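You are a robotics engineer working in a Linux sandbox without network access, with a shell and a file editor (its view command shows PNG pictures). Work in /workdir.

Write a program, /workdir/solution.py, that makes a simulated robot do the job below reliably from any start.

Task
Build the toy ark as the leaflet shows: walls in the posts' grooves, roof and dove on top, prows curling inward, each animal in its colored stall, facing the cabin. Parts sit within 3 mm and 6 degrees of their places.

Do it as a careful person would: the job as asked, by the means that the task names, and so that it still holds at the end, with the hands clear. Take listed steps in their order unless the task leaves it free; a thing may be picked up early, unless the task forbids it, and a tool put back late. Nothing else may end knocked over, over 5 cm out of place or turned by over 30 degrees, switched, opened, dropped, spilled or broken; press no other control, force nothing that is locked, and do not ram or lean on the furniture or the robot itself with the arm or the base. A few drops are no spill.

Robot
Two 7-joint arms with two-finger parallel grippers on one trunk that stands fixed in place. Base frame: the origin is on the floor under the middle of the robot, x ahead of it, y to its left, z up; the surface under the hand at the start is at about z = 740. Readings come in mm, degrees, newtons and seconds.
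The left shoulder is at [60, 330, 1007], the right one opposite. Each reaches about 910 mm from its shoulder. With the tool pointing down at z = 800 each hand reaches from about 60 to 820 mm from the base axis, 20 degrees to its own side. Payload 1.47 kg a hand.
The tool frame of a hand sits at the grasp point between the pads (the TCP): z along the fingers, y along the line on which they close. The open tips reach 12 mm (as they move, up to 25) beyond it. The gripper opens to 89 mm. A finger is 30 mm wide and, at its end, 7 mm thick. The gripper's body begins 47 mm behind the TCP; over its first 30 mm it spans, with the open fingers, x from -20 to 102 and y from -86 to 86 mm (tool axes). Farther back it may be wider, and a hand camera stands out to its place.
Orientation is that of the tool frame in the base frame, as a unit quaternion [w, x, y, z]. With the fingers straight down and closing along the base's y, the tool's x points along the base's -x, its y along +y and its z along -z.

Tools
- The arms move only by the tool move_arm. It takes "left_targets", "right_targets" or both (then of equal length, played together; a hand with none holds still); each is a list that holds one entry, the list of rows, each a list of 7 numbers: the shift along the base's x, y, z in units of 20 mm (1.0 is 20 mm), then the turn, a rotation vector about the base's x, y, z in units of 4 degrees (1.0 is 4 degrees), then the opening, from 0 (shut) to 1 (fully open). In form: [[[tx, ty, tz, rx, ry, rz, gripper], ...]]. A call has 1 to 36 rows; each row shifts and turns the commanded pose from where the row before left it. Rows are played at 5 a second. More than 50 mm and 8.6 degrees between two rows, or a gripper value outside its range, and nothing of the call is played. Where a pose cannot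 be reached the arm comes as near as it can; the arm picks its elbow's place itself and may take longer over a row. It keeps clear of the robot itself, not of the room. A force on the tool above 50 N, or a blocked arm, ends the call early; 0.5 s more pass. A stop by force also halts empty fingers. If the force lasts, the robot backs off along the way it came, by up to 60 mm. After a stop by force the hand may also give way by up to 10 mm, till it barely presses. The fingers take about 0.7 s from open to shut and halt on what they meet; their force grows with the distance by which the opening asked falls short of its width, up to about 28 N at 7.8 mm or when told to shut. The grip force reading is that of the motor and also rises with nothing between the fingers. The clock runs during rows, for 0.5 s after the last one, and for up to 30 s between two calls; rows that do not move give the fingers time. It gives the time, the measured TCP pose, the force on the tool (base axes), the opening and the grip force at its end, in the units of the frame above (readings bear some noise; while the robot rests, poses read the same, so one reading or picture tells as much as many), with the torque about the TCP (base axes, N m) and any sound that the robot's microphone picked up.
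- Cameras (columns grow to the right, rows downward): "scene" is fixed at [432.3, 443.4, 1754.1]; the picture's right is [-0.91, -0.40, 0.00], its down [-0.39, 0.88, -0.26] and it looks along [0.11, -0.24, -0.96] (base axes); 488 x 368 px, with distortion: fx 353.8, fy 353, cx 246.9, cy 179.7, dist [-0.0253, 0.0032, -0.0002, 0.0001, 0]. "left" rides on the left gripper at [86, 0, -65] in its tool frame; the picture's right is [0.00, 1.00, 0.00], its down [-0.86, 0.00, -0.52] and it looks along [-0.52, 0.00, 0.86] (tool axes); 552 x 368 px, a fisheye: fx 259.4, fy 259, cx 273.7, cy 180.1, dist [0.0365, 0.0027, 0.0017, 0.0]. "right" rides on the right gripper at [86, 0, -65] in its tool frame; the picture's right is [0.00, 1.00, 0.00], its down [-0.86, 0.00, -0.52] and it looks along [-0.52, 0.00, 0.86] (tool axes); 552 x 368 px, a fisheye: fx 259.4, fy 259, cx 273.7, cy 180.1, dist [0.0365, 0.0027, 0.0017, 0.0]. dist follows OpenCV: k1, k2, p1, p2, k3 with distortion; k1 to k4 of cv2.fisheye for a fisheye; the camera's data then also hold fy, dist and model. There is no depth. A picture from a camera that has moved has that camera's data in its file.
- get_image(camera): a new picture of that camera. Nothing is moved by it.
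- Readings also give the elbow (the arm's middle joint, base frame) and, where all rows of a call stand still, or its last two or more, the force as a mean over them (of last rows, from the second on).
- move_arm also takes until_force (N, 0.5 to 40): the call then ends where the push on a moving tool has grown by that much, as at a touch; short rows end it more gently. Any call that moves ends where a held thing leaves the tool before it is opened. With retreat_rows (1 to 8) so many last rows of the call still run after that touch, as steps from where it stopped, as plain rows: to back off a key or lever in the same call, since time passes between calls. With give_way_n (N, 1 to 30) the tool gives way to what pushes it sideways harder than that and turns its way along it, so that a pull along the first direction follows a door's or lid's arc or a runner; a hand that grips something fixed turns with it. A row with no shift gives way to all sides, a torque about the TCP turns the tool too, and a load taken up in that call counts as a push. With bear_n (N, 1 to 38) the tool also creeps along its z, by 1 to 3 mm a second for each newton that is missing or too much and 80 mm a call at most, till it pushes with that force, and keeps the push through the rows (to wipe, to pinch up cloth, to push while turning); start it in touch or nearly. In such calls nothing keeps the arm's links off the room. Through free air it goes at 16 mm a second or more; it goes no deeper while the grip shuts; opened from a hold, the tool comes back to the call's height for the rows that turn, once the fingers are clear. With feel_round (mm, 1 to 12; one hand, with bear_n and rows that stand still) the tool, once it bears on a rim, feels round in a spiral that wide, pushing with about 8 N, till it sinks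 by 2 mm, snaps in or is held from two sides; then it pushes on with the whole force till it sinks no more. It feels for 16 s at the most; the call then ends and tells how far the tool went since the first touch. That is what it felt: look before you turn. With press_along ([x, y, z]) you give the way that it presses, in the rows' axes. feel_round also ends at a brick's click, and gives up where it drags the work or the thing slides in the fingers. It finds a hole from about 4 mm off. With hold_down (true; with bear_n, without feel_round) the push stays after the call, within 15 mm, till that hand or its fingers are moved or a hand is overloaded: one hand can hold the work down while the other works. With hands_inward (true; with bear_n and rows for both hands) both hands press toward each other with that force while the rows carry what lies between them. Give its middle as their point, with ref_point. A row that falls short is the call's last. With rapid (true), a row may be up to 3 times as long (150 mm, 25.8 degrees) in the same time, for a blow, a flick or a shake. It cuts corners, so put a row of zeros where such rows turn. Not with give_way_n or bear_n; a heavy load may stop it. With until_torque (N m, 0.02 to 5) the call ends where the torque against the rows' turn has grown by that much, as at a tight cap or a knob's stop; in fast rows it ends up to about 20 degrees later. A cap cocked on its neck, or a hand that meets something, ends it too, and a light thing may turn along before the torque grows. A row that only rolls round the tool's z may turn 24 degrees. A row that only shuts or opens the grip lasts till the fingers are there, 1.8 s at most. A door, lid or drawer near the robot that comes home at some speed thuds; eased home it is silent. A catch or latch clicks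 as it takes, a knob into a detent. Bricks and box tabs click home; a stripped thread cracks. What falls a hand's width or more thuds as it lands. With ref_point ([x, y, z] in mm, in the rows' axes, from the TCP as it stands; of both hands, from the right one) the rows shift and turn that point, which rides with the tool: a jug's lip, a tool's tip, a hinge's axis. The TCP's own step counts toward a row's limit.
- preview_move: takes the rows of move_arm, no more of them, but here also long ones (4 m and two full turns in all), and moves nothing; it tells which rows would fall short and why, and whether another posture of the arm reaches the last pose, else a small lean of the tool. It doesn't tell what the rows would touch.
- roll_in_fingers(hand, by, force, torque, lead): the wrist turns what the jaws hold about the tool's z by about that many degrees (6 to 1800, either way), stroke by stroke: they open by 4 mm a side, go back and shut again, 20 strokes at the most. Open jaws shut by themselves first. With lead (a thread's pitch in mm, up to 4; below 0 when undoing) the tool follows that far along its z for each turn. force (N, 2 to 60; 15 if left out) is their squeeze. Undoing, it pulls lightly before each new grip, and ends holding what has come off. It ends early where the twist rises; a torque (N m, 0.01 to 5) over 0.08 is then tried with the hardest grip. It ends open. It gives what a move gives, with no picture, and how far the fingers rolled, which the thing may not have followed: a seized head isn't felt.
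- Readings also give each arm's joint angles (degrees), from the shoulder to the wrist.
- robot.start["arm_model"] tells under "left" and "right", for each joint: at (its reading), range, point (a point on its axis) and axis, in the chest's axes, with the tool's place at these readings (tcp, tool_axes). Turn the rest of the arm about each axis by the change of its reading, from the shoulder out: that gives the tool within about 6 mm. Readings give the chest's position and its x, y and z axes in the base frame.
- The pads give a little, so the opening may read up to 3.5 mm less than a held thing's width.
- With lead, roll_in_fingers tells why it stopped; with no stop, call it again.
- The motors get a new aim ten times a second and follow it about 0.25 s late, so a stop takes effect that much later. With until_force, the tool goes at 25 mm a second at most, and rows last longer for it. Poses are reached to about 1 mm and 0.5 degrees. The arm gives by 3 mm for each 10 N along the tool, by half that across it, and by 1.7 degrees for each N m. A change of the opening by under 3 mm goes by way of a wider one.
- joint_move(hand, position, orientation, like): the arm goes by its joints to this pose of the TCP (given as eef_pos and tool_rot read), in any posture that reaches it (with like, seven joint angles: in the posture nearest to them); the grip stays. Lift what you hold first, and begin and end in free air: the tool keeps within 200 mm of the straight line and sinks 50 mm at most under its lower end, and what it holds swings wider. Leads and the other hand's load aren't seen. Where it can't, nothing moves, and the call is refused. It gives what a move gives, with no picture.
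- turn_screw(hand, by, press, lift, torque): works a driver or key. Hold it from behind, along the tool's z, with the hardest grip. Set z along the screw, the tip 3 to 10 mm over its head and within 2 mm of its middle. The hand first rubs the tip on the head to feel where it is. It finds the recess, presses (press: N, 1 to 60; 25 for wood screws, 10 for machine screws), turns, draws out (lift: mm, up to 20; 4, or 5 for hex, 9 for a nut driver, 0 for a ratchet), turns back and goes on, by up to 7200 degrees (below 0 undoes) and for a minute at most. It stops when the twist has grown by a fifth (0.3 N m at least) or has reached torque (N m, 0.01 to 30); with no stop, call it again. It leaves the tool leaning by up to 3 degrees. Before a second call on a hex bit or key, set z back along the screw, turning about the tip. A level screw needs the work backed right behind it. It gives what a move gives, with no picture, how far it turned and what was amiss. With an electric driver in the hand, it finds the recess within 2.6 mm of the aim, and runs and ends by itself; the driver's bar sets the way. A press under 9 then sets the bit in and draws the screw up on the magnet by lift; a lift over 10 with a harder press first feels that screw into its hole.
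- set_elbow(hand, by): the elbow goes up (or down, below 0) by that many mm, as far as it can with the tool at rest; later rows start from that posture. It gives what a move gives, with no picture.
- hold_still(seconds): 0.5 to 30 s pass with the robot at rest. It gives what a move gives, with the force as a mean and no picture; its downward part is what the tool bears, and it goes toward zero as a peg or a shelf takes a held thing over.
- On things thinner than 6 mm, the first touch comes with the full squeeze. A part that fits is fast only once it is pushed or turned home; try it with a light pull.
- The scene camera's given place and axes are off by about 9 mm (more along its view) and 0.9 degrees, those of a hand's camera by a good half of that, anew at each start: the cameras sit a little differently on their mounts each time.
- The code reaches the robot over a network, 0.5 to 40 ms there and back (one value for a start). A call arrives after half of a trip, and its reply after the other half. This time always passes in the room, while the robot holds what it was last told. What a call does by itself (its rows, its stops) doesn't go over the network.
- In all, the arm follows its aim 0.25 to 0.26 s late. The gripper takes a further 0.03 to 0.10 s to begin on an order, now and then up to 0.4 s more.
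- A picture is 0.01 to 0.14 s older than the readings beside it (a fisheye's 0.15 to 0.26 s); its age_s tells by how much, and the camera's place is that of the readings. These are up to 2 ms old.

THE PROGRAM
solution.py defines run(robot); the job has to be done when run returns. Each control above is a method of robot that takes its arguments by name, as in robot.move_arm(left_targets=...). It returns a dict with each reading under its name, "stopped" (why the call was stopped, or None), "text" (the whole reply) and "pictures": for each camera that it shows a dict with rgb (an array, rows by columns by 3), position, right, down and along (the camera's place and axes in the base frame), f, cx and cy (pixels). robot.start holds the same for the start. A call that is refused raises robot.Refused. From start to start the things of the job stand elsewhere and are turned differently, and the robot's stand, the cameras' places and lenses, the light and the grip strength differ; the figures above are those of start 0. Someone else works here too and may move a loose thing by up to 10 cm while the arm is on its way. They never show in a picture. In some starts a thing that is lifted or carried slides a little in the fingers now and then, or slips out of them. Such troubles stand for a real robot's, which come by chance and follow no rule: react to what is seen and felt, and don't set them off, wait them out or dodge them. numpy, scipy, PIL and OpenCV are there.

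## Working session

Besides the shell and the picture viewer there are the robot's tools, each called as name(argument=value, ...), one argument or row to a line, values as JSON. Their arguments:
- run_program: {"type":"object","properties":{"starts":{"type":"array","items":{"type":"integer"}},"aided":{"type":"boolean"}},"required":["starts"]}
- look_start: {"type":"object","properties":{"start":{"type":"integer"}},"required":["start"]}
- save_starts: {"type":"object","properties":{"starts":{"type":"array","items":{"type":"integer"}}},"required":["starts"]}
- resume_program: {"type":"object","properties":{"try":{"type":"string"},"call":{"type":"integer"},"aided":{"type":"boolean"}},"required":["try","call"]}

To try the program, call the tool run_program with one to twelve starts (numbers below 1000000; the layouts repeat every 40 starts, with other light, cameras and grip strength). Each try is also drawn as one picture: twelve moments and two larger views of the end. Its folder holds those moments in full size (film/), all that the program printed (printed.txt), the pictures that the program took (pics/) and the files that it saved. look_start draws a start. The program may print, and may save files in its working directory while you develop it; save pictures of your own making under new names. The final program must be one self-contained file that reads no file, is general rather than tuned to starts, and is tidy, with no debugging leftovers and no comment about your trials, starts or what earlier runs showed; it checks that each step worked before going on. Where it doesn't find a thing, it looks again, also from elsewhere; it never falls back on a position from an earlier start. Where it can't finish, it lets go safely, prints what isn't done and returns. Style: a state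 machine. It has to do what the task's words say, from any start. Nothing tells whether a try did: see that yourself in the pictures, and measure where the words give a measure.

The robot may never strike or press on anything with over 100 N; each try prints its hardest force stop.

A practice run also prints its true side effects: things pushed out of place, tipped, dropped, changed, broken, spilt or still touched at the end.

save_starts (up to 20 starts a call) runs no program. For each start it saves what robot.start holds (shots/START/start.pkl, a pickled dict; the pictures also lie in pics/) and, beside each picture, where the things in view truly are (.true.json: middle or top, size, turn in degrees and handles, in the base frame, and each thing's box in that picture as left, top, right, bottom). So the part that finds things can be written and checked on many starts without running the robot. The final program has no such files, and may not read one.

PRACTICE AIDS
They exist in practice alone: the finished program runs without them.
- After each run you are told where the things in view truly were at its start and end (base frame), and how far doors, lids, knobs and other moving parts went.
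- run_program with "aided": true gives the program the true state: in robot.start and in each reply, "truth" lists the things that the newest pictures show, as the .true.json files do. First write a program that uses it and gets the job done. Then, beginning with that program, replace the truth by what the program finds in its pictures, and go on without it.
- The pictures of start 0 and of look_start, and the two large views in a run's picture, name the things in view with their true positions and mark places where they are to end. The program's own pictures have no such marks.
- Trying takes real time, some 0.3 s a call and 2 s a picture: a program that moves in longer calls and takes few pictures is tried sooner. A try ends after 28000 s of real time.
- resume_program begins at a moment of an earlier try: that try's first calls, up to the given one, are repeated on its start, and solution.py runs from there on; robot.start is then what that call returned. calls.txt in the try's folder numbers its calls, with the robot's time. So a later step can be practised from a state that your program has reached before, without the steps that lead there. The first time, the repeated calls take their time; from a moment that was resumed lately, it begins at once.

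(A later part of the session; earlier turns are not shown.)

```bash
cd /workdir; cat src/c_vision.py
```

```text
# ------------------------------------------------------------------ pictures

# Each paint beside the table's, in log colour: red against green, blue against both, the slant and the two
# spreads of its cloud, and its darkest and brightest shade.
PAINTS = np.array([
    (-0.005, 0.005, 0.0, 0.018, 0.028, -0.8, 0.3),
    (0.255, -0.32, -0.43, 0.02, 0.055, -0.9, 0.35),
    (0.40, -0.45, -0.5, 0.06, 0.14, -2.0, -0.2),
    (0.168, -0.213, -0.46, 0.02, 0.07, -1.0, 0.45),
    (0.89, -0.41, -0.9, 0.08, 0.09, -1.3, -0.1),
    (0.66, -0.98, -0.32, 0.05, 0.18, -1.2, -0.05),
    (0.28, -1.14, -0.08, 0.04, 0.22, -1.2, 0.1),
    (0.026, 0.125, 0.0, 0.024, 0.035, -1.05, 0.15),
    (0.09, 0.015, 0.0, 0.022, 0.045, -0.6, 0.55),
    (-0.22, -0.305, 0.35, 0.06, 0.09, -1.9, -0.45),
    (-0.33, 0.5, -1.07, 0.05, 0.16, -1.2, -0.3)])
TINTS = np.array([(1, -1, 0), (-0.5, -0.5, 1), (1 / 3, 1 / 3, 1 / 3)], "f4")


class Camera:
    """A hand camera's mount, and how it renders the toy's paints."""

    def __init__(self):
        self.mount = NOMINAL_MOUNT
        self.evidence = None

    def learn_colours(self, samples):
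        """From pixels that are mostly table, rate every colour for each paint: 1 is it, -1 is the table."""
        logs = np.log(samples + 8.0)
        tints = logs @ TINTS.T
        unclipped = tints[samples.max(1) <= max(248, np.percentile(samples.max(1), 5)), :2]
        tint = np.percentile(unclipped, [25, 60], axis=0).diagonal()
        for radius in (0.1, 0.05, 0.03):
            near = length(unclipped - tint) < radius
            tint = np.median(unclipped[near], 0) if near.any() else tint
        table = np.linalg.solve(TINTS, [*tint, 0])
        table += np.median(logs[(length(tints[:, :2] - tint) < 0.06) | (samples.min(1) > 215), 2]) - table[2]
        colours = np.indices((64, 64, 64), "f4").reshape(3, -1).T * 4 + 1.5
        logs, clipped = (np.log(colours + 8) - table).astype("f4"), colours > 248
        grain = 1.6 / (colours.mean(1) + 8)
        likeness = []
        for red, blue, slant, narrow, wide, darkest, brightest in PAINTS.astype("f4"):
            paint = np.linalg.solve(TINTS, [red, blue, 0]).astype("f4")
            shade = (((logs - paint) * ~clipped).sum(1) + 0.01 * brightest) / ((~clipped).sum(1) + 0.01)
            a, b, shade = TINTS @ np.where(clipped, np.maximum(logs, paint + shade[:, None]), logs).T
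            far = (a - red - slant * (b - blue)) ** 2 / (narrow ** 2 + grain ** 2)
            far += (b - blue) ** 2 / (wide ** 2 + grain ** 2) + ((shade - shade.clip(darkest, brightest)) / 0.12) ** 2
            likeness.append(1 / (1 + (far / 6) ** 2))
        self.evidence = np.array([like - likeness[TABLE] for like in likeness], "f2")
        self.evidence[TABLE] = likeness[TABLE] - np.max(likeness[1:], 0) * ~clipped.any(1)


# How free a thing is, in mm along and in degrees about the base's axes.
ON_LEVEL, IN_SLOT, ADRIFT = (4, 4, 0.01, 0.01, 0.01, 6), (1, 1, 0.2, 2, 2, 1), (3, 3, 2, 5, 5, 5)


class Thing:
    """Its pose is None while it is missing; with an anchor (a hand, the hull, the roof) it rides along with that."""

    def __init__(self, name, pose=None, play=ON_LEVEL):
        self.name, self.model, self.offset, self.play = name, MODELS[name], pose, play
        self.anchor = self.job = self.last_seen = None
        self.moves = 0

    @property
    def pose(self):
        if self.anchor is None:
            return self.offset
        return None if self.anchor.pose is None else self.anchor.pose @ self.offset

    @pose.setter
    def pose(self, pose):
        self.offset = inverse(self.anchor.pose) @ pose if self.anchor else pose

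    def attach(self, anchor):
        pose, self.anchor = self.pose, anchor
        self.pose = pose

    def lose(self):
        self.last_seen = self.middle
        self.offset = self.anchor = self.job = None

    @property
    def middle(self):
        return carry(self.pose, self.model.middle)


class Body(NamedTuple):
    """Something that only hides other things."""
    model: Solid
    pose: np.ndarray


class View:
    """A picture from a hand's fisheye camera, with the place that it was taken from."""

    def __init__(self, picture, tool, width, camera):
        self.rgb = np.ascontiguousarray(picture["rgb"], "u1")
        self.focal = np.array([picture["f"], picture["fy"]])
        self.centre = np.array([picture["cx"], picture["cy"]])
        self.lens = np.r_[picture["dist"][3::-1], 1]
        self.size = np.array(self.rgb.shape[1::-1])
        self.tool, self.hand, self.camera = tool, hand_solid(round(width), False), camera

    @property
    def pose(self):
        return self.tool @ self.camera.mount

    @property
    def eye(self):
        return self.pose[:3, 3]

    def project(self, points):
        pose = self.pose
        local = (points - pose[:3, 3]) @ pose[:3, :3]
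        radius = np.hypot(local[..., 0], local[..., 1]) + 1e-9
        angle = np.arctan2(radius, local[..., 2])
        bent = angle * np.polyval(self.lens, angle * angle)
        return local[..., :2] * (bent / radius)[..., None] * self.focal + self.centre

    def inside(self, pixels):
        framed = np.abs(pixels - self.size / 2) < self.size / 2 - 4
        return framed[..., 0] & framed[..., 1] & (length(pixels - self.centre) < 280)

    def shows(self, points, things, slack=1.0):
        """Which points lie in the picture with neither the hand nor one of the things before them."""
        seen, eye = self.inside(self.project(points)), self.eye
        rays, ranges = unit(points[seen] - eye), self.hand.cast(self.tool, eye, unit(points[seen] - eye))
        for thing in things:
            ranges = np.minimum(ranges, thing.model.cast(thing.pose, eye, rays))
        seen[seen] = ranges >= length(points[seen] - eye) - slack
        return seen

    @cached_property
    def codes(self):
        return (cv2.GaussianBlur(self.rgb, (3, 3), 0.5) // 4).astype("i4") @ np.array([4096, 64, 1], "i4")

    def evidence(self, pixels, paints):
        column, row = np.moveaxis(np.clip(pixels + 0.5, 0, self.size - 1).astype(int), -1, 0)
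        return self.camera.evidence[paints, self.codes[row, column]].astype("f4")

    def colours(self, pixels):
        pixels = pixels.astype("f4")
        return cv2.remap(self.rgb, pixels[..., 0], pixels[..., 1], cv2.INTER_CUBIC).astype("f4")


def scan_edges(view, thing, others, steps):
    """For each edge sample that ought to show: point, normal, pixels per mm, and the colours at steps across it."""
    model, pose, eye = thing.model, thing.pose, view.eye
    points = carry(pose, model.edges[:, 0])
    along, first, second = (model.edges[:, 1:] @ pose[:3, :3].T).transpose(1, 0, 2)
    rays = unit(points - eye)
    facing = np.minimum(dot(first, rays), dot(second, rays)) < -0.05
    index = np.flatnonzero(facing & (np.abs(dot(along, rays)) < 0.97))
    index = index[view.shows(points[index], [thing, *others], 0.6)]
    points, normals = points[index], unit(np.cross(along[index], rays[index]))
    pixels = view.project(points)
    across = view.project(points + normals) - pixels
    lines = pixels[:, None] + steps[:, None] * unit(across)[:, None]
    return points, normals, length(across), view.colours(lines) if len(index) else np.zeros((0, len(steps), 3))


def contrast(thing, views, others):
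    """How many more of the thing's edge samples lie on a step of colour than do not."""
    profiles = np.vstack([scan_edges(view, thing, others, np.arange(-1.5, 2))[3] for view in views])
    return np.clip(length(profiles[:, 2:] - profiles[:, :-2]).max(1) / 12 - 1, -1, 1).sum()


def slippage(part, view):
    """How far above or below its supposed pose a held part shows, if clearly so."""
    heights = np.arange(-16, 16.1, 0.5)
    scores = np.array([contrast(Thing(part.name, shift(height * Z) @ part.pose), [view], []) for height in heights])
    height = heights[np.argmax(scores - 8 * (np.abs(heights) > 1.5))]
    return height if abs(height) > 1.5 else 0.0


def match_edges(view, thing, others, span):
    """Look for the thing's edges within span pixels of where its pose puts them.

    Gives rows of point, normal, offset along the normal in mm and pixels per mm, and the number of edge
    samples that ought to show.
    """
    steps = np.arange(-span - 1.5, span + 1.6, 0.5)
    points, normals, scale, profile = scan_edges(view, thing, others, steps)
    slope = length(profile[:, 2:] - profile[:, :-2])
    left, peak, right = slope[:, 1:-3], slope[:, 2:-2], slope[:, 3:-1]
    merit = np.minimum(peak, 40) * ((peak >= left) & (peak > right) & (peak > 5)) / (1 + (steps[3:-3] / span) ** 2)
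    rows, best = np.arange(len(points)), merit.argmax(1)
    left, peak, right = left[rows, best], peak[rows, best], right[rows, best]
    offset = steps[3:-3][best] + 0.25 * (left - right) / (left - 2 * peak + right - 1e-6)
    found = merit[rows, best] > 0
    return np.c_[points, normals, offset / scale, scale][found], len(points)


def solve(jacobian, offsets, spread, drift, noise):
    """Robust linear least squares in pixels, with a prior of the given spread about zero drift."""
    step = np.zeros(len(spread))
    for softness in (3, 2, 1.4, 1, 1):
        weights = 1 / (1 + ((offsets - jacobian @ step) / (softness * noise)) ** 2) ** 2
        weighted = jacobian.T * weights / (2 * noise) ** 2
        information = weighted @ jacobian + np.diag(1 / spread ** 2)
        step = np.linalg.solve(information, weighted @ offsets - drift / spread ** 2)
    return step


def levers(matches, frame):
    """Pixels that each matched edge moves per mm along, and per degree about, the frame's axes."""
    points, normals = matches[:, :3] - frame[:3, 3], matches[:, 3:6]
    return np.c_[normals @ frame[:3, :3], np.radians(np.cross(points, normals)) @ frame[:3, :3]] * matches[:, 7:]


def nudge(step):
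    return shift(step[:3]) @ turn(step[3:])


FINE, COARSE = (4, 2.5, 1.5, 1.5), (10, 8, 6, 4, 2.5, 1.5, 1.5)


def refine(thing, views, others, spread, frame=None, spans=FINE):
    """Fit the thing's pose to its edges; spread says how free it is along and about the frame's axes.

    Gives the share of its edges that were found, and their number.
    """
    frame = shift(thing.pose[:3, 3]) if frame is None else frame
    spread, drift = np.array(spread, float), np.zeros(6)
    for span in spans:
        found = [match_edges(view, thing, others, span) for view in views]
        matches = np.vstack([rows for rows, _ in found])
        jacobian, offsets = levers(matches, frame), matches[:, 6] * matches[:, 7]
        step = solve(jacobian, offsets, spread, drift, 0.4 * span)
        thing.pose = frame @ nudge(step) @ inverse(frame) @ thing.pose
        drift += step
    expected = max(sum(count for _, count in found), 1)
    return (np.abs(offsets - jacobian @ step) < 0.7).sum() / expected, expected


def calibrate(hull, views, others, spans):
    """Fit the hull's pose and the mounts of the hand cameras together to the edges of the deck."""
    cameras = list({id(view.camera): view.camera for view in views}.values())
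    spread = np.r_[20, 20, 3, 0.02, 0.02, 5, np.tile([8, 8, 12, 1, 1, 1], len(cameras))]
    drift = np.zeros(len(spread))
    for span in spans:
        frame, jacobians, offsets, expected = shift(hull.pose[:3, 3]), [], [], 0
        for view in views:
            matches, count = match_edges(view, hull, others, span)
            jacobian = np.zeros((len(matches), len(spread)))
            column = 6 + 6 * cameras.index(view.camera)
            jacobian[:, :6], jacobian[:, column:column + 6] = levers(matches, frame), -levers(matches, view.pose)
            jacobians.append(jacobian)
            offsets.append(matches[:, 6] * matches[:, 7])
            expected += count
        jacobian, offsets = np.vstack(jacobians), np.concatenate(offsets)
        step = solve(jacobian, offsets, spread, drift, 0.4 * span)
        hull.pose = frame @ nudge(step[:6]) @ inverse(frame) @ hull.pose
        for camera, change in zip(cameras, step[6:].reshape(-1, 6)):
            camera.mount = camera.mount @ nudge(change)
        drift += step
    return (np.abs(offsets - jacobian @ step) < 0.7).sum() / max(expected, 1)


def support(model, poses, views):
    """For each pose, how far the pictures show the model's paints where it puts them (1) or bare table (-1)."""
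    probes, paints, weights = model.probes
    points = probes[:, 0] @ poses[:, :3, :3].transpose(0, 2, 1) + poses[:, None, :3, 3]
    normals = probes[:, 1] @ poses[:, :3, :3].transpose(0, 2, 1)
    total, mass = np.zeros(len(poses)), np.full(len(poses), 1e-6)
    for view in views:
        pixels = view.project(points)
        weight = np.maximum(dot(normals, unit(view.eye - points)), 0) * weights * view.inside(pixels)
        total += (weight * view.evidence(pixels, paints)).sum(1)
        mass += weight.sum(1)
    return total / mass


def likeness(thing, views, others):
    """How far the views show the thing's paints on it and not around it, and the share of it that they show."""
    model, (probes, paints, weights) = thing.model, thing.model.probes
    points, normals = carry(thing.pose, probes[:, 0]), probes[:, 1] @ thing.pose[:3, :3].T
    halo = carry(thing.pose, model.edges[::3, 0] + 3 * unit(model.edges[::3, 2] + model.edges[::3, 3]))
    total, mass, whole, spill = 0.0, 1e-6, 1e-6, [0.0]
    for view in views:
        weight = np.maximum(dot(normals, unit(view.eye - points)), 0) * weights
        seen = weight > 0
        seen[seen] = view.shows(points[seen], [thing, *others])
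        total += weight[seen] @ view.evidence(view.project(points[seen]), paints[seen])
        mass, whole = mass + weight[seen].sum(), whole + weight.sum()
        bare = view.shows(halo, [thing, *others], -np.inf)
        spill.extend(view.evidence(view.project(halo[bare]), model.paint).clip(0))
    return total / mass - np.mean(spill), mass / whole


def moved(pose, pivot, steps):
    """The pose after each step of x, y and yaw about an upright through the pivot."""
    steps = np.array(steps, float)
    moves = np.tile(np.eye(4), (len(steps), 1, 1))
    moves[:, :3, :3] = Rotation.from_euler("z", steps[:, 2:], degrees=True).as_matrix()
    moves[:, :3, 3] = pivot - moves[:, :3, :3] @ pivot + steps * [1, 1, 0]
    return moves @ pose


def climb(model, pose, views, stride, swing, rounds=5):
    """Slide and turn a pose on its level towards the best support."""
    pattern = np.array(list(itertools.product((0, -1, 1), repeat=3))) * [stride, stride, swing]
    for _ in range(rounds):
        poses = moved(pose, carry(pose, model.middle), pattern)
        scores = support(model, poses, views)
        pose, pattern = poses[scores.argmax()], pattern * 0.65
    return scores.max(), pose


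def guesses(model, rests, seed, views):
    """Likely poses of the model resting about the seed, as pairs of support and pose, the best first."""
    stride, found = model.radius / 7, []
    for rest in rests:
        for quarter in range(0, 360, 90):
            steps = itertools.product((-stride, 0, stride), (-stride, 0, stride), range(quarter, quarter + 90, 15))
            poses = moved(shift(seed) @ rest, seed, list(steps))
            scores = support(model, poses, views)
            found.append((scores.max(), poses[scores.argmax()]))
    found.sort(key=lambda guess: -guess[0])
    found = [climb(model, pose, views, 0.6 * stride, 7) for score, pose in found[:2 + 2 * len(rests)]
             if score > max(found[0][0] - 0.2, 0.05)]
    found.sort(key=lambda guess: -guess[0])
    return [guess for guess in found[:1 + len(rests) // 2] if guess[0] > found[0][0] - 0.1]


def tumble(model, pose, views, spread, climbers=12):
    """Shake a pose, by the spread along and about the axes, towards the best support; gives pairs, the best first."""
    random, poses, spread = np.random.default_rng(0), pose[None], np.array(spread, float)
    for count, size in [(1600, spread)] + [(40, np.minimum(spread, 30) * 0.7 ** power) for power in range(2, 8)]:
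        tried, steps = np.repeat(poses, count, 0), random.normal(size=(len(poses) * count, 6)) * size
        steps[::count] = 0
        middles = tried[:, :3, :3] @ model.middle + tried[:, :3, 3] + steps[:, :3]
        tried[:, :3, :3] = Rotation.from_rotvec(steps[:, 3:], True).as_matrix() @ tried[:, :3, :3]
        tried[:, :3, 3] = middles - tried[:, :3, :3] @ model.middle
        scores = support(model, tried, views)
        best = np.argsort(-scores)[:climbers] if len(poses) == 1 else \
            scores.reshape(-1, count).argmax(1) + count * np.arange(climbers)
        poses = tried[best]
    return sorted(zip(scores[best], poses), key=lambda guess: -guess[0])


def distinct(model, found, count):
    """The first few of the rated poses that differ from one another."""
    kept = []
    for _, pose in found:
        if all(length(carry(pose - other, model.corners)).max() > 8 for other in kept):
            kept.append(pose)
    return kept[:count]


def best_fit(name, poses, views, others, spread):
    """Fit each pose to the edges; gives the share of edges found for the best one, and that one."""
    trials = [Thing(name, pose, spread) for pose in poses]
    fits = [refine(trial, views, others, spread, shift(trial.middle)) for trial in trials]
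    best = np.argmax([(share - 0.5) * count for share, count in fits])
    return fits[best][0], trials[best]


def fit_in_hand(part, views, width, square):
    """The pose of a held part in the tool frame, from views that are given in that frame."""
    loose = 0.01 if square else 1
    found = tumble(part.model, part.offset, views, (8, loose, 10, 6 * loose, 16, 6 * loose))
    share, best = best_fit(part.name, [part.offset, *distinct(part.model, found, 4)], views,
                           [Body(hand_solid(round(width)), np.eye(4))], (4, 0.4 + loose, 4, 0.2 + 4 * loose, 6, 0.2 + 4 * loose))
    return best.pose if share > 0.45 else part.offset


def best_views(views, middle, radius, others, count):
    """The nearest views that show most of a ball about the middle."""
    points = middle + np.array([(0, 0, 0), (1, 0, 0), (-1, 0, 0), (0, 1, 0), (0, -1, 0), (0, 0, 0.5)]) * radius / 2
    rated = [(view.shows(points, others, radius / 2).mean(), view) for view in views]
    rated = [(length(view.eye - middle) / seen ** 2, view) for seen, view in rated if seen > 0.45]
    return [view for _, view in sorted(rated, key=lambda pair: pair[0])[:count]]


class Layer:
    """A level grid over the work area, and where each picture shows its cells clear of all known things."""

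    STEP, CORNER, SHAPE = 5.0, np.array([380.0, -560.0]), (128, 240)

    def __init__(self, views, height, known):
        cells = self.cells()
        self.points, self.seen = np.c_[cells, np.full(len(cells), height)], []
        for view in views:
            index = np.flatnonzero(length(self.points - view.eye) < 560)
            index = index[view.shows(self.points[index], known, -np.inf)]
            weights = (250 / length(self.points[index] - view.eye)) ** 2
            self.seen.append((view, index, view.project(self.points[index]), weights))

    @classmethod
    def cells(cls):
        return np.indices(cls.SHAPE).reshape(2, -1).T * cls.STEP + cls.CORNER

    def average(self, reading):
        total, mass = np.zeros(len(self.points)), np.full(len(self.points), 0.15)
        for view, index, pixels, weights in self.seen:
            total[index] += weights * reading(view, pixels)
            mass[index] += weights
        return (total / mass).reshape(self.SHAPE)

    def evidence(self, paint):
        return self.average(lambda view, pixels: view.evidence(pixels, paint))

    def peaks(self, paint, size, allowed):
        """The allowed cells where the paint makes a blob of about this size, the clearest first."""
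        evidence = self.evidence(paint).clip(-0.3)
        near, around = (cv2.GaussianBlur(evidence, (0, 0), size * share / self.STEP) for share in (0.2, 0.7))
        score = near - around.clip(0)
        index = np.flatnonzero((score >= cv2.dilate(score, np.ones((5, 5)))) & (score > 0.03) & allowed)
        return self.points[index[np.argsort(-score.flat[index])]]
```

```bash
cd /workdir; cat src/a_geometry.py; cat dev/hook.py dev/r.py
```

```text
import itertools
from collections import Counter
from functools import cached_property, lru_cache
from typing import NamedTuple

import cv2
import numpy as np
from scipy.spatial import ConvexHull, cKDTree
from scipy.spatial.transform import Rotation

X, Y, Z = np.eye(3)


# ------------------------------------------------------------------ poses and solids

def shift(*step):
    pose = np.eye(4)
    pose[:3, 3] = np.hstack(step)
    return pose


def turn(axis, degrees=1.0):
    pose = np.eye(4)
    pose[:3, :3] = cv2.Rodrigues(np.radians(degrees) * np.asarray(axis, float))[0]
    return pose


def flat(x, y, z, yaw):
    return shift(x, y, z) @ turn(Z, yaw)


def inverse(pose):
    return np.linalg.inv(pose)


def carry(pose, points):
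    return np.asarray(points, float) @ pose[:3, :3].T + pose[:3, 3]


def heading(direction):
    return np.degrees(np.arctan2(direction[1], direction[0]))


def twist(start, end):
    """Rotation vector, in degrees and base axes, from one pose to another."""
    return Rotation.from_matrix(end[:3, :3] @ start[:3, :3].T).as_rotvec(degrees=True)


def dot(first, second):
    return np.einsum("...i,...i", first, second)


def length(vectors):
    return np.sqrt(dot(vectors, vectors))


def unit(vectors):
    return vectors / (length(vectors)[..., None] + 1e-12)


def oblong(x, y, long, wide):
    return [(x + a * long / 2, y + b * wide / 2) for a, b in ((-1, -1), (1, -1), (1, 1), (-1, 1))]


def circle(x, y, radius, corners=12):
    angles = np.arange(corners) * 2 * np.pi / corners
    return np.c_[x + radius * np.cos(angles), y + radius * np.sin(angles)]


class Prism:
    """A polygon, with holes if any, drawn out along one axis and painted in one colour."""

    def __init__(self, paint, axis, low, high, outline, holes=()):
        self.paint, self.low, self.high = paint, low, high
        self.axes = {"x": np.array([Y, Z, X]), "y": np.array([X, Z, Y]), "z": np.eye(3)}[axis]
        loops = []
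        for index, loop in enumerate([outline, *holes]):
            loop = np.array(loop, float)
            anticlockwise = cv2.contourArea(loop.astype("f4"), oriented=True) > 0
            loops.append(loop if anticlockwise == (index == 0) else loop[::-1])
        self.corners = np.vstack(loops)
        self.sides = np.vstack([np.roll(loop, -1, 0) - loop for loop in loops])
        self.before = np.vstack([loop - np.roll(loop, 1, 0) for loop in loops])
        self.normals = unit(self.sides)[:, ::-1] * [1, -1]
        self.shares = self.sides / dot(self.sides, self.sides)[:, None]
        self.bounds = np.array([[*self.corners.min(0), low], [*self.corners.max(0), high]])
        self.is_box = len(self.corners) == 4 and not self.sides.prod(1).any()

    def covers(self, points):
        across, up = points[:, 0] - self.corners[:, :1], points[:, 1] - self.corners[:, 1:]
        run, rise = self.sides.T[..., None]
        return np.logical_xor.reduce(((up < 0) != (up < rise)) & ((across * rise < up * run) == (rise > 0)))

    def distance(self, points):
        """Signed distance of points from the surface, below zero inside."""
        points = points @ self.axes.T
        offset = points[:, None, :2] - self.corners
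        along = np.clip(dot(offset, self.shares), 0, 1)
        rim = length(offset - along[..., None] * self.sides).min(1) * np.where(self.covers(points), -1, 1)
        cap = np.maximum(self.low - points[:, 2], points[:, 2] - self.high)
        return np.hypot(np.maximum(rim, 0), np.maximum(cap, 0)) + np.minimum(np.maximum(rim, cap), 0)

    def range(self, eye, rays):
        """How far each ray goes before it meets the prism."""
        found, eye, rays = np.full(len(rays), np.inf), self.axes @ eye, self.axes @ rays.T + 1e-9
        first, second = (self.bounds - eye)[..., None] / rays
        enter, leave = np.minimum(first, second).max(0), np.maximum(first, second).min(0)
        near = np.flatnonzero((enter <= leave) & (leave > 0))
        if self.is_box or not len(near):
            found[near] = enter[near]
            return found
        rays, offset = rays[:, near], eye[:2] - self.corners
        height = dot(offset, self.normals)
        front = height > 0
        reach = -height[front, None] / (self.normals[front] @ rays[:2])
        along = dot(offset, self.shares)[front, None] + reach * (self.shares[front] @ rays[:2])
        level = eye[2] + reach * rays[2]
        met = (reach > 0) & (along >= 0) & (along <= 1) & (level >= self.low) & (level <= self.high)
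        found[near] = np.where(met, reach, np.inf).min(0, initial=np.inf)
        if not self.low <= eye[2] <= self.high:
            reach = (min(max(eye[2], self.low), self.high) - eye[2]) / rays[2]
            met = (reach > 0) & self.covers(eye + (reach * rays).T)
            found[near[met]] = reach[met]
        return found

    def edges(self, step):
        """Rows of point, direction and the normals of both faces, along all outward edges."""
        def spread(size):
            count = max(1, int(size / step + 0.43))
            return (np.arange(count) + 0.5) / count

        rows = []
        for corner, side, before, normal in zip(self.corners, self.sides, self.before, self.normals):
            for part, (level, cap) in itertools.product(spread(length(side)), ((self.low, -Z), (self.high, Z))):
                rows.append([[*corner + part * side, level], [*unit(side), 0], [*normal, 0], cap])
            if unit(before) @ normal > 0.55:
                for part in spread(self.high - self.low):
                    level = self.low + part * (self.high - self.low)
                    rows.append([[*corner, level], Z, [*normal, 0], [*unit(before)[::-1] * [1, -1], 0]])
        return np.array(rows) @ self.axes

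    def skin(self, step):
        """Rows of point and normal, spread over all faces."""
        def spread(low, high):
            count = max(1, round((high - low) / step))
            return low + (np.arange(count) + 0.5) * (high - low) / count

        grid = np.array(list(itertools.product(spread(*self.bounds[:, 0]), spread(*self.bounds[:, 1]))))
        rows = [[[*point, level], cap] for point in grid[self.covers(grid)]
                for level, cap in ((self.low, -Z), (self.high, Z))]
        for corner, side, normal in zip(self.corners, self.sides, self.normals):
            rows += [[[*corner + along * unit(side), level], [*normal, 0]]
                     for along in spread(0, length(side)) for level in spread(self.low, self.high)]
        return np.array(rows) @ self.axes


def block(paint, x, y, z):
    return Prism(paint, "z", *z, oblong(np.mean(x), np.mean(y), x[1] - x[0], y[1] - y[0]))


class Solid:
    """Prisms that move as one."""

    def __init__(self, prisms):
        self.prisms = prisms
        self.corners = np.vstack([np.c_[prism.corners, np.full(len(prism.corners), level)] @ prism.axes
                                  for prism in prisms for level in (prism.low, prism.high)])
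        self.bounds = np.array([self.corners.min(0), self.corners.max(0)])
        self.middle = self.bounds.mean(0)
        self.radius = length(self.bounds[1] - self.middle)

    def distance(self, points, limit=1e3):
        """Signed distance of points from the solid, no greater than the limit."""
        found = np.full(len(points), float(limit))
        for prism in self.prisms:
            low, high = prism.bounds @ prism.axes
            near = ((points > low - limit) & (points < high + limit)).all(1)
            if near.any():
                found[near] = np.minimum(found[near], prism.distance(points[near]))
        return found

    def cast(self, pose, eye, rays):
        """How far rays from the eye go before they meet the solid at this pose."""
        ranges, offset = np.full(len(rays), np.inf), carry(pose, self.middle) - eye
        near = np.flatnonzero(offset @ offset - (rays @ offset) ** 2 < self.radius ** 2)
        if len(near):
            eye, rays = (eye - pose[:3, 3]) @ pose[:3, :3], rays[near] @ pose[:3, :3]
            ranges[near] = np.min([prism.range(eye, rays) for prism in self.prisms], 0)
        return ranges


class Model(Solid):
    """A solid with the sample points by which it is recognised, measured and avoided."""

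    def __init__(self, name, prisms, step, turns=(180,)):
        super().__init__(prisms)
        self.name, self.turns = name, turns
        edges = np.vstack([prism.edges(step) for prism in prisms])
        self.edges = edges[self.distance(edges[:, 0] + 0.1 * (edges[:, 2] + edges[:, 3]), 1) > 0]
        skins = [prism.skin(1.6 * step) for prism in prisms]
        paints = np.concatenate([[prism.paint] * len(skin) for prism, skin in zip(prisms, skins)])
        skin = np.vstack(skins)
        bare = self.distance(skin[:, 0] + 0.02 * skin[:, 1], 1) > 0
        self.skin, self.skin_paints = skin[bare], paints[bare]
        self.cloud = np.vstack([self.edges[:, 0], self.skin[:, 0]])
        self.paint = np.bincount(self.skin_paints).argmax()

    @cached_property
    def probes(self):
        """A few skin samples with their paints, and weights by which small patches of paint count too."""
        chosen, weights = [], []
        for paint in np.unique(self.skin_paints):
            index = np.flatnonzero(self.skin_paints == paint)
            share = np.sqrt(len(index) / len(self.skin))
            index = np.random.default_rng(0).permutation(index)[:int(8 + 110 * share ** 2)]
            chosen += list(index)
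            weights += [share / len(index)] * len(index)
        return self.skin[chosen], self.skin_paints[chosen], np.array(weights)

    @cached_property
    def mass_centre(self):
        grid = np.stack(np.meshgrid(*(np.linspace(*ends, 21)[1::2] for ends in self.bounds.T)), -1).reshape(-1, 3)
        return grid[self.distance(grid, 1) < 0].mean(0)

    @cached_property
    def rests(self):
        """The poses in which it can stay on a level surface, its middle above the origin; upright first."""
        planes, downs = ConvexHull(self.corners).equations, [-Z]
        for plane in planes[np.argsort(-planes @ [*self.mass_centre, 1])]:
            foot = self.mass_centre - plane[:3] * (plane @ [*self.mass_centre, 1])
            steady = (planes @ [*foot, 1]).max() < 0.01 and plane[2] < 0.99
            if steady and max(plane[:3] @ down for down in downs) < 0.98:
                downs.append(plane[:3])
        rests = []
        for down in downs:
            axis = np.cross(down, -Z) if abs(down[2]) < 0.9999 else Y
            rest = turn(unit(axis), np.degrees(np.arccos(-down[2])))
            rests.append(shift(-carry(rest, self.middle)[:2], -carry(rest, self.corners)[:, 2].min()) @ rest)
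        return rests

    def tipping(self, rest):
        """By how many degrees it can lean from that rest before it falls over."""
        corners, centre = carry(rest, self.corners), carry(rest, self.mass_centre)
        sides = ConvexHull(corners[corners[:, 2] < 0.5, :2], qhull_options="QJ").equations
        return np.degrees(np.arctan2(-(sides @ [*centre[:2], 1]).max(), centre[2]))


# ================================================================== dev hook
import os, pickle, time, sys, traceback
np.set_printoptions(precision=2, suppress=True, linewidth=200)
_LOG = open('log.txt', 'w', buffering=1)
_CLOCK = [0, 0]
def log(*a): print(f'[{_CLOCK[1]} {_CLOCK[0]:.0f}]', *a, file=_LOG)
def desc(t):
    T = t.pose
    return f"{t.name} lost" if T is None else f"{t.name} {T[:3,3].round(1)} yaw {heading(T[:3,0]):.1f} up {T[:3,2]}"
def dpose(A, B):
    D = inverse(A) @ B; return np.r_[D[:3, 3], twist(np.eye(4), D)]
NAMES = {'ark hull': 'hull', 'grooved post': 'post', 'ark roof': 'roof', 'curled prow': 'prow'}
def truedev(t):
    c = [x for x in _B[0].robot.truth or [] if NAMES.get(x['name'], x['name'].replace('wooden ', '')) == t.name]
    if not c or t.pose is None: return ''
    x = min(c, key=lambda x: length(x['centre'] - t.middle)); d = x['centre'] - t.middle
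    return f"TRUE {d.round(1)} yaw {(x['yaw']-heading(t.pose[:3,0])+180)%360-180:.0f} tilt {x['tilt']}" if length(d) < 120 else ''
class Spy:
    def __init__(s, r): s.r = r; s.start = r.start; s.Refused = r.Refused; s.truth = None
    def __getattr__(s, n):
        f = getattr(s.r, n)
        def g(**k):
            try: o = f(**k)
            except s.Refused as e: log('REFUSED', n, e); raise
            _CLOCK[1] += 1; _CLOCK[0] = o.get('clock', _CLOCK[0])
            if n == 'get_image': s.truth = o.get('truth')
            if o.get('stopped') and not k.get('until_force'): log('STOP', n, o['stopped'])
            t = o.get('text', '')
            for line in t.splitlines():
                if any(w in line for w in ('sound', 'reach', 'short', 'left the', 'slip')): log('TEXT', n, line[:200])
            return o
        return g
_look = Arm.look
def look(self):
    v = _look(self); v.call = _CLOCK[1]; v.side = self.side; v.width = self.width
    pickle.dump(dict(rgb=cv2.imencode('.png', v.rgb)[1], f=v.focal, c=v.centre, lens=v.lens, tool=v.tool, w=self.width, side=self.side, state=_STATE[0], truth=self.robot.truth, snap=snapshot(_B[0])), open(f'v{v.call:04d}.pkl', 'wb'))
    return v
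Arm.look = look
_STATE, _B = [''], [None]
def _ref(b, x): return None if x is None else ('arm', b.arms.index(x)) if isinstance(x, Arm) else ('thing', b.scene.things.index(x))
def _place(b, p): return p and (p.offset, _ref(b, p.anchor), p.depth, p.cost)
def snapshot(b):
    S, m = b.scene, b.move
    return dict(things=[(t.offset, _ref(b, t.anchor), t.job and JOBS.index(t.job), t.play, t.last_seen, t.model.name) for t in S.things], table=S.table,
                arms=[(a.aim, a.opening, a.camera.mount, a.pose, a.width) for a in b.arms], move=m and (m.cost, _ref(b, m.thing), _ref(b, m.arm), tuple(m.grasp), _place(b, m.place), m.pull),
                origin=_place(b, b.origin), moves={JOBS.index(j): n for j, n in b.moves.items()}, sought=[_ref(b, t) for t in b.sought],
                plain={k: v for k, v in vars(b).items() if isinstance(v, (int, float, str))})
def restore(b, s):
    S = b.scene
    get = lambda r: None if r is None else (b.arms if r[0] == 'arm' else S.things)[r[1]]
    place = lambda p: p and Place(p[0], get(p[1]), p[2], p[3])
    for t, (o, a, j, play, last, mn) in zip(S.things, s['things']):
        t.offset, t.anchor, t.job, t.play, t.last_seen, t.model = o, get(a), None if j is None else JOBS[j], play, last, MODELS[mn]
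    S.table = s['table']
    for a, (aim, op, mount, pose, w) in zip(b.arms, s['arms']): a.aim, a.opening, a.camera.mount, a.pose, a.width = aim, op, mount, pose, w
    m = s['move']; b.move = m and Move(m[0], get(m[1]), get(m[2]), Grasp(*m[3]), place(m[4]), m[5]); b.origin = place(s['origin'])
    b.moves = Counter({JOBS[j]: n for j, n in s['moves'].items()}); b.sought = [get(r) for r in s['sought']]; vars(b).update(s['plain'])
_step = Builder.step
def step(self, state):
    name = _STATE[0] = state.__name__; t = time.process_time(); m = self.move
    pickle.dump((name, snapshot(self)), open(f's{_CLOCK[1]:04d}_{name}.pkl', 'wb'))
    if name == 'approach':
        lean = lambda P: round(np.degrees(np.arccos(-(P @ m.grasp.tool)[2, 2].clip(-1, 1))))
        log('=====', m.arm.side, desc(m.thing), f'cost {m.cost:.1f} lean {lean(m.thing.pose)}', 'PULL' if m.place is None else f'{lean(m.place.pose)} -> {m.place.pose[:3,3].round(0)} {"STOP" if m.place.cost else ""} {"" if m.grasp.square else "ROUGH"} up {m.place.pose[2,:3].round(1)}', 'tool', m.grasp.tool[:3, 3].round(0))
    elif name not in ('choose', 'pick', 'transport', 'align', 'insert', 'press', 'release', 'replan'): log('state', name)
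    if name == 'release':
        log('  seated at', dpose(m.place.pose, m.thing.pose), 'F', m.arm.force)
    nxt = _step(self, state)
    if nxt == self.recover: log('SETBACK in', name, _TROUBLE[0])
    if name in ('survey', 'search') or not os.path.exists('static.pkl'):
        pickle.dump(dict(ev=[a.camera.evidence for a in self.arms], top=self.scene.tabletop, bare=self.scene.bare, start={k: v for k, v in self.robot.start.items() if k != 'pictures'}), open('static.pkl', 'wb'))
        log(name, f'cpu {time.process_time()-t:.0f}', 'missing', [x.name for x in self.scene.missing()])
    if name == 'survey':
        for x in self.scene.known(): log('   ', desc(x), f'{getattr(x,"merit",0):.2f}')
        log([dpose(NOMINAL_MOUNT, a.camera.mount) for a in self.arms])
    if name == 'pick' and m.thing.anchor: log('  picked w', m.arm.width, 'of', round(m.grasp.width, 1), 'dev', dpose(m.grasp.tool, inverse(m.thing.offset)))
    if DEV.get('until') and DEV['until'](self, nxt): return None
    return nxt
Builder.step = step
_TROUBLE = ['']
def print(*a, _p=print, **k):
    if 'file' in k: return _p(*a, **k)
    _TROUBLE[0] = ' '.join(map(str, a))
    if _STATE[0] == 'finish': _p(*a, **k)
_judge, _confirm = Scene.judge, Scene.confirm
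def judge(self, *a, **k):
    r = _judge(self, *a, **k); self.lastmerit = r[0]; return r
def confirm(self, thing, views, *a, **k):
    p = thing.pose; self.lastmerit = -9; r = _confirm(self, thing, views, *a, **k)
    log('  confirm', _STATE[0], thing.name, r, f'{self.lastmerit:.2f}', dpose(p, thing.pose), truedev(thing)); return r
Scene.judge, Scene.confirm = judge, confirm
_slippage = slippage
def slippage(part, view):
    r = _slippage(part, view); log('  slippage', r, truedev(part)); return r
def _traced(name):
    f = getattr(Arm, name)
    def g(self, *a, **k):
        r = f(self, *a, **k); b = _B[0]
        if _STATE[0] in ('insert', 'press') and (name == 'rub' or r or len(a) > 1 and a[1] in (1.5, 2, 3)):
            m = b.move; log('     ', name, a[0] if name == 'rub' else r, dpose(shift(m.place.depth * Z) @ m.place.pose, m.thing.pose), self.force)
        return r
    setattr(Arm, name, g)
_traced('rub'); _traced('glide')
def truetilt(t): return f"{truedev(t)} mine tilt {np.degrees(np.arccos(t.pose[2,2].clip(-1,1))):.0f}" if t.pose is not None else ''
_fit = fit_in_hand
def fit_in_hand(part, views, width, square):
    old = part.offset; t = time.process_time(); new = part.offset = _fit(part, views, width, square)
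    log('  measured', dpose(old, new), 'vs injected', dpose(_TRUE[0], new) if _TRUE[0] is not None else '', truetilt(part), f'cpu {time.process_time()-t:.1f}'); return new
_examine, _adopt = Scene.examine, Scene.adopt
def examine(self, part, views):
    p = part.pose; _examine(self, part, views)
    if part.pose is None or not np.allclose(p, part.pose): log('  EXAMINE', desc(part), truetilt(part))
def adopt(self, rated, least):
    miss = self.missing(); r = _adopt(self, rated, least)
    if _STATE[0] == 'search':
        for t in miss:
            if t.pose is not None: log('  FOUND', desc(t), f'{max(m for m, x in rated if x.pose is t.pose):.2f}', t.play == ADRIFT, truetilt(t))
    return r
Scene.examine, Scene.adopt = examine, adopt
_TRUE, _DONE, _RNG = [None], set(), np.random.default_rng(int(time.time()) + os.getpid())
_pick, _transport, _open = Builder.pick, Builder.transport, Scene.open_jobs
def pick(self):
    m = self.move; _TRUE[0] = None
    if m.thing.name in DEV.get('slide', ()) and m.thing not in _DONE and m.grasp.square and not m.place.cost:
        P = Planner(self.scene, self.arms); pad = shift(0, 0, fingertip(m.grasp.width) - 10)
        for _ in range(40):
            tool = shift(_RNG.uniform(2, 14) * Z) @ m.thing.pose @ m.grasp.tool @ pad @ turn(Y, _RNG.uniform(-25, 25) * _RNG.choice([.2, 1])) @ inverse(pad)
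            g = m.grasp._replace(tool=inverse(m.thing.pose) @ tool); q = pinch(m.thing.model, g.tool @ pad, True)
            if q and P.fits(m.arm, m.thing, Place(m.thing.pose), g):
                _DONE.add(m.thing); self.move = m._replace(grasp=g); m.arm.glide(shift(HOVER * Z) @ tool); nxt = _pick(self); self.move = m
                _TRUE[0] = m.thing.offset; m.thing.offset = inverse(m.grasp.tool); log('  INJECT slide', dpose(m.thing.offset, _TRUE[0])); return nxt
    return _pick(self)
def transport(self):
    m = self.move
    if m.thing.name in DEV.get('drop', ()) and m.thing not in _DONE and not m.place.cost:
        _DONE.add(m.thing); a = m.arm; end = m.place.pose @ inverse(m.thing.offset); t = _RNG.uniform(*DEV.get('along', (0, 1)))
        goal = shift((end - a.aim)[:3, 3] * t * [1, 1, 0]) @ a.aim; goal[2, 3] = self.scene.top() + 35 + length(carry(m.thing.offset, m.thing.model.corners)).max()
        goal = a.within_reach(goal @ turn(X, _RNG.choice([-1, 1]) * _RNG.uniform(5, 20)) @ turn(Y, _RNG.uniform(-10, 10)))
        a.glide(a.aloft(a.aim, goal[2, 3])); a.glide(goal); a.grip(60); a.grip(0); log('  INJECT drop at', m.thing.middle.round(), t); raise Setback('dev drop')
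    return _transport(self)
Builder.pick, Builder.transport = pick, transport
Scene.open_jobs = lambda s: [j for j in _open(s) if j.name in DEV.get('only', STOCK)]
def run(robot):
    spy = Spy(robot); state = 'survey'; DEV.update(DEV.get('starts', {}).get(int(os.getcwd().split('start')[-1]), {}))
    if DEV.get('resume'):
        folder, call = DEV['resume']; folder = '/workdir/runs/' + folder
        st = pickle.load(open(folder + '/static.pkl', 'rb')); spy.start = {**st['start'], **{k: v for k, v in robot.start.items() if k.startswith(('left_', 'right_'))}}
    b = _B[0] = Builder(spy)
    if DEV.get('resume'):
        fn = max((f for f in os.listdir(folder) if f.startswith(f's{call:04d}_{DEV.get("state","")}')), key=lambda f: os.path.getmtime(folder + '/' + f))
        state, snap = pickle.load(open(folder + '/' + fn, 'rb')); restore(b, snap); _CLOCK[1] = call
        for a, e in zip(b.arms, st['ev']): a.camera.evidence = e
        b.scene.tabletop, b.scene.bare = st['top'], st['bare']
    state = getattr(b, state)
    try:
        if DEV.get('first'): DEV['first'](b)
        while state: state = b.step(state)
        if DEV.get('last'): DEV['last'](b)
    except Exception:
        log(traceback.format_exc()); raise
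    log('END', [j.name for j in b.scene.open_jobs()], f'cpu {time.process_time():.0f}', 'MB', __import__('resource').getrusage(0).ru_maxrss // 1000, 'setbacks', b.setbacks)
# offline access to a run's pickles
import os,sys
os.environ["OMP_NUM_THREADS"]=os.environ["OPENBLAS_NUM_THREADS"]="1"
exec(open('/workdir/dev/h.py').read())
_h=open('/workdir/dev/hook.py').read()
exec(_h[_h.index('def dpose'):_h.index('class Spy')]); exec(_h[_h.index('def _ref'):_h.index('_step = ')])
class _R:
    Refused=RuntimeError
class Run:
    def __init__(s,name):
        s.dir=f'/workdir/runs/{name}'; s.st=pickle.load(open(s.dir+'/static.pkl','rb')); r=_R(); r.start=s.st['start']
        s.b=Builder(r); s.S=s.b.scene
        for a,e in zip(s.b.arms,s.st['ev']): a.camera.evidence=e
        s.S.tabletop,s.S.bare=s.st['top'],s.st['bare']
        s.calls=sorted(int(f[-8:-4]) for f in glob.glob(s.dir+'/v*.pkl'))
    def raw(s,call): return pickle.load(open(f'{s.dir}/v{call:04d}.pkl','rb'))
    def view(s,call,load=True):
        d=s.raw(call)
        if load: restore(s.b,d['snap'])
        arm=s.b.arms[d['side']=='right']
        v=View(dict(rgb=cv2.imdecode(d['rgb'],1),f=d['f'][0],fy=d['f'][1],cx=d['c'][0],cy=d['c'][1],dist=list(d['lens'][3::-1])),d['tool'],d['w'],arm.camera)
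        v.state,v.truth,v.call,v.arm=d['state'],d['truth'],call,arm; return v
    def state(s,call,name=''):
        fn=max(glob.glob(f'{s.dir}/s{call:04d}_{name}*'),key=os.path.getmtime); n,snap=pickle.load(open(fn,'rb')); restore(s.b,snap); return n
    def each(s,state):
        for c in s.calls:
            if s.raw(c)['state']==state: yield s.view(c)
def true_of(v,thing):
    c=[t for t in map(truth_thing,v.truth or []) if t and t.name==thing.name]
    c=[t for t in c if length(t.middle-thing.middle)<25]
    return min(c,key=lambda t:length(t.middle-thing.middle)) if c else None
```

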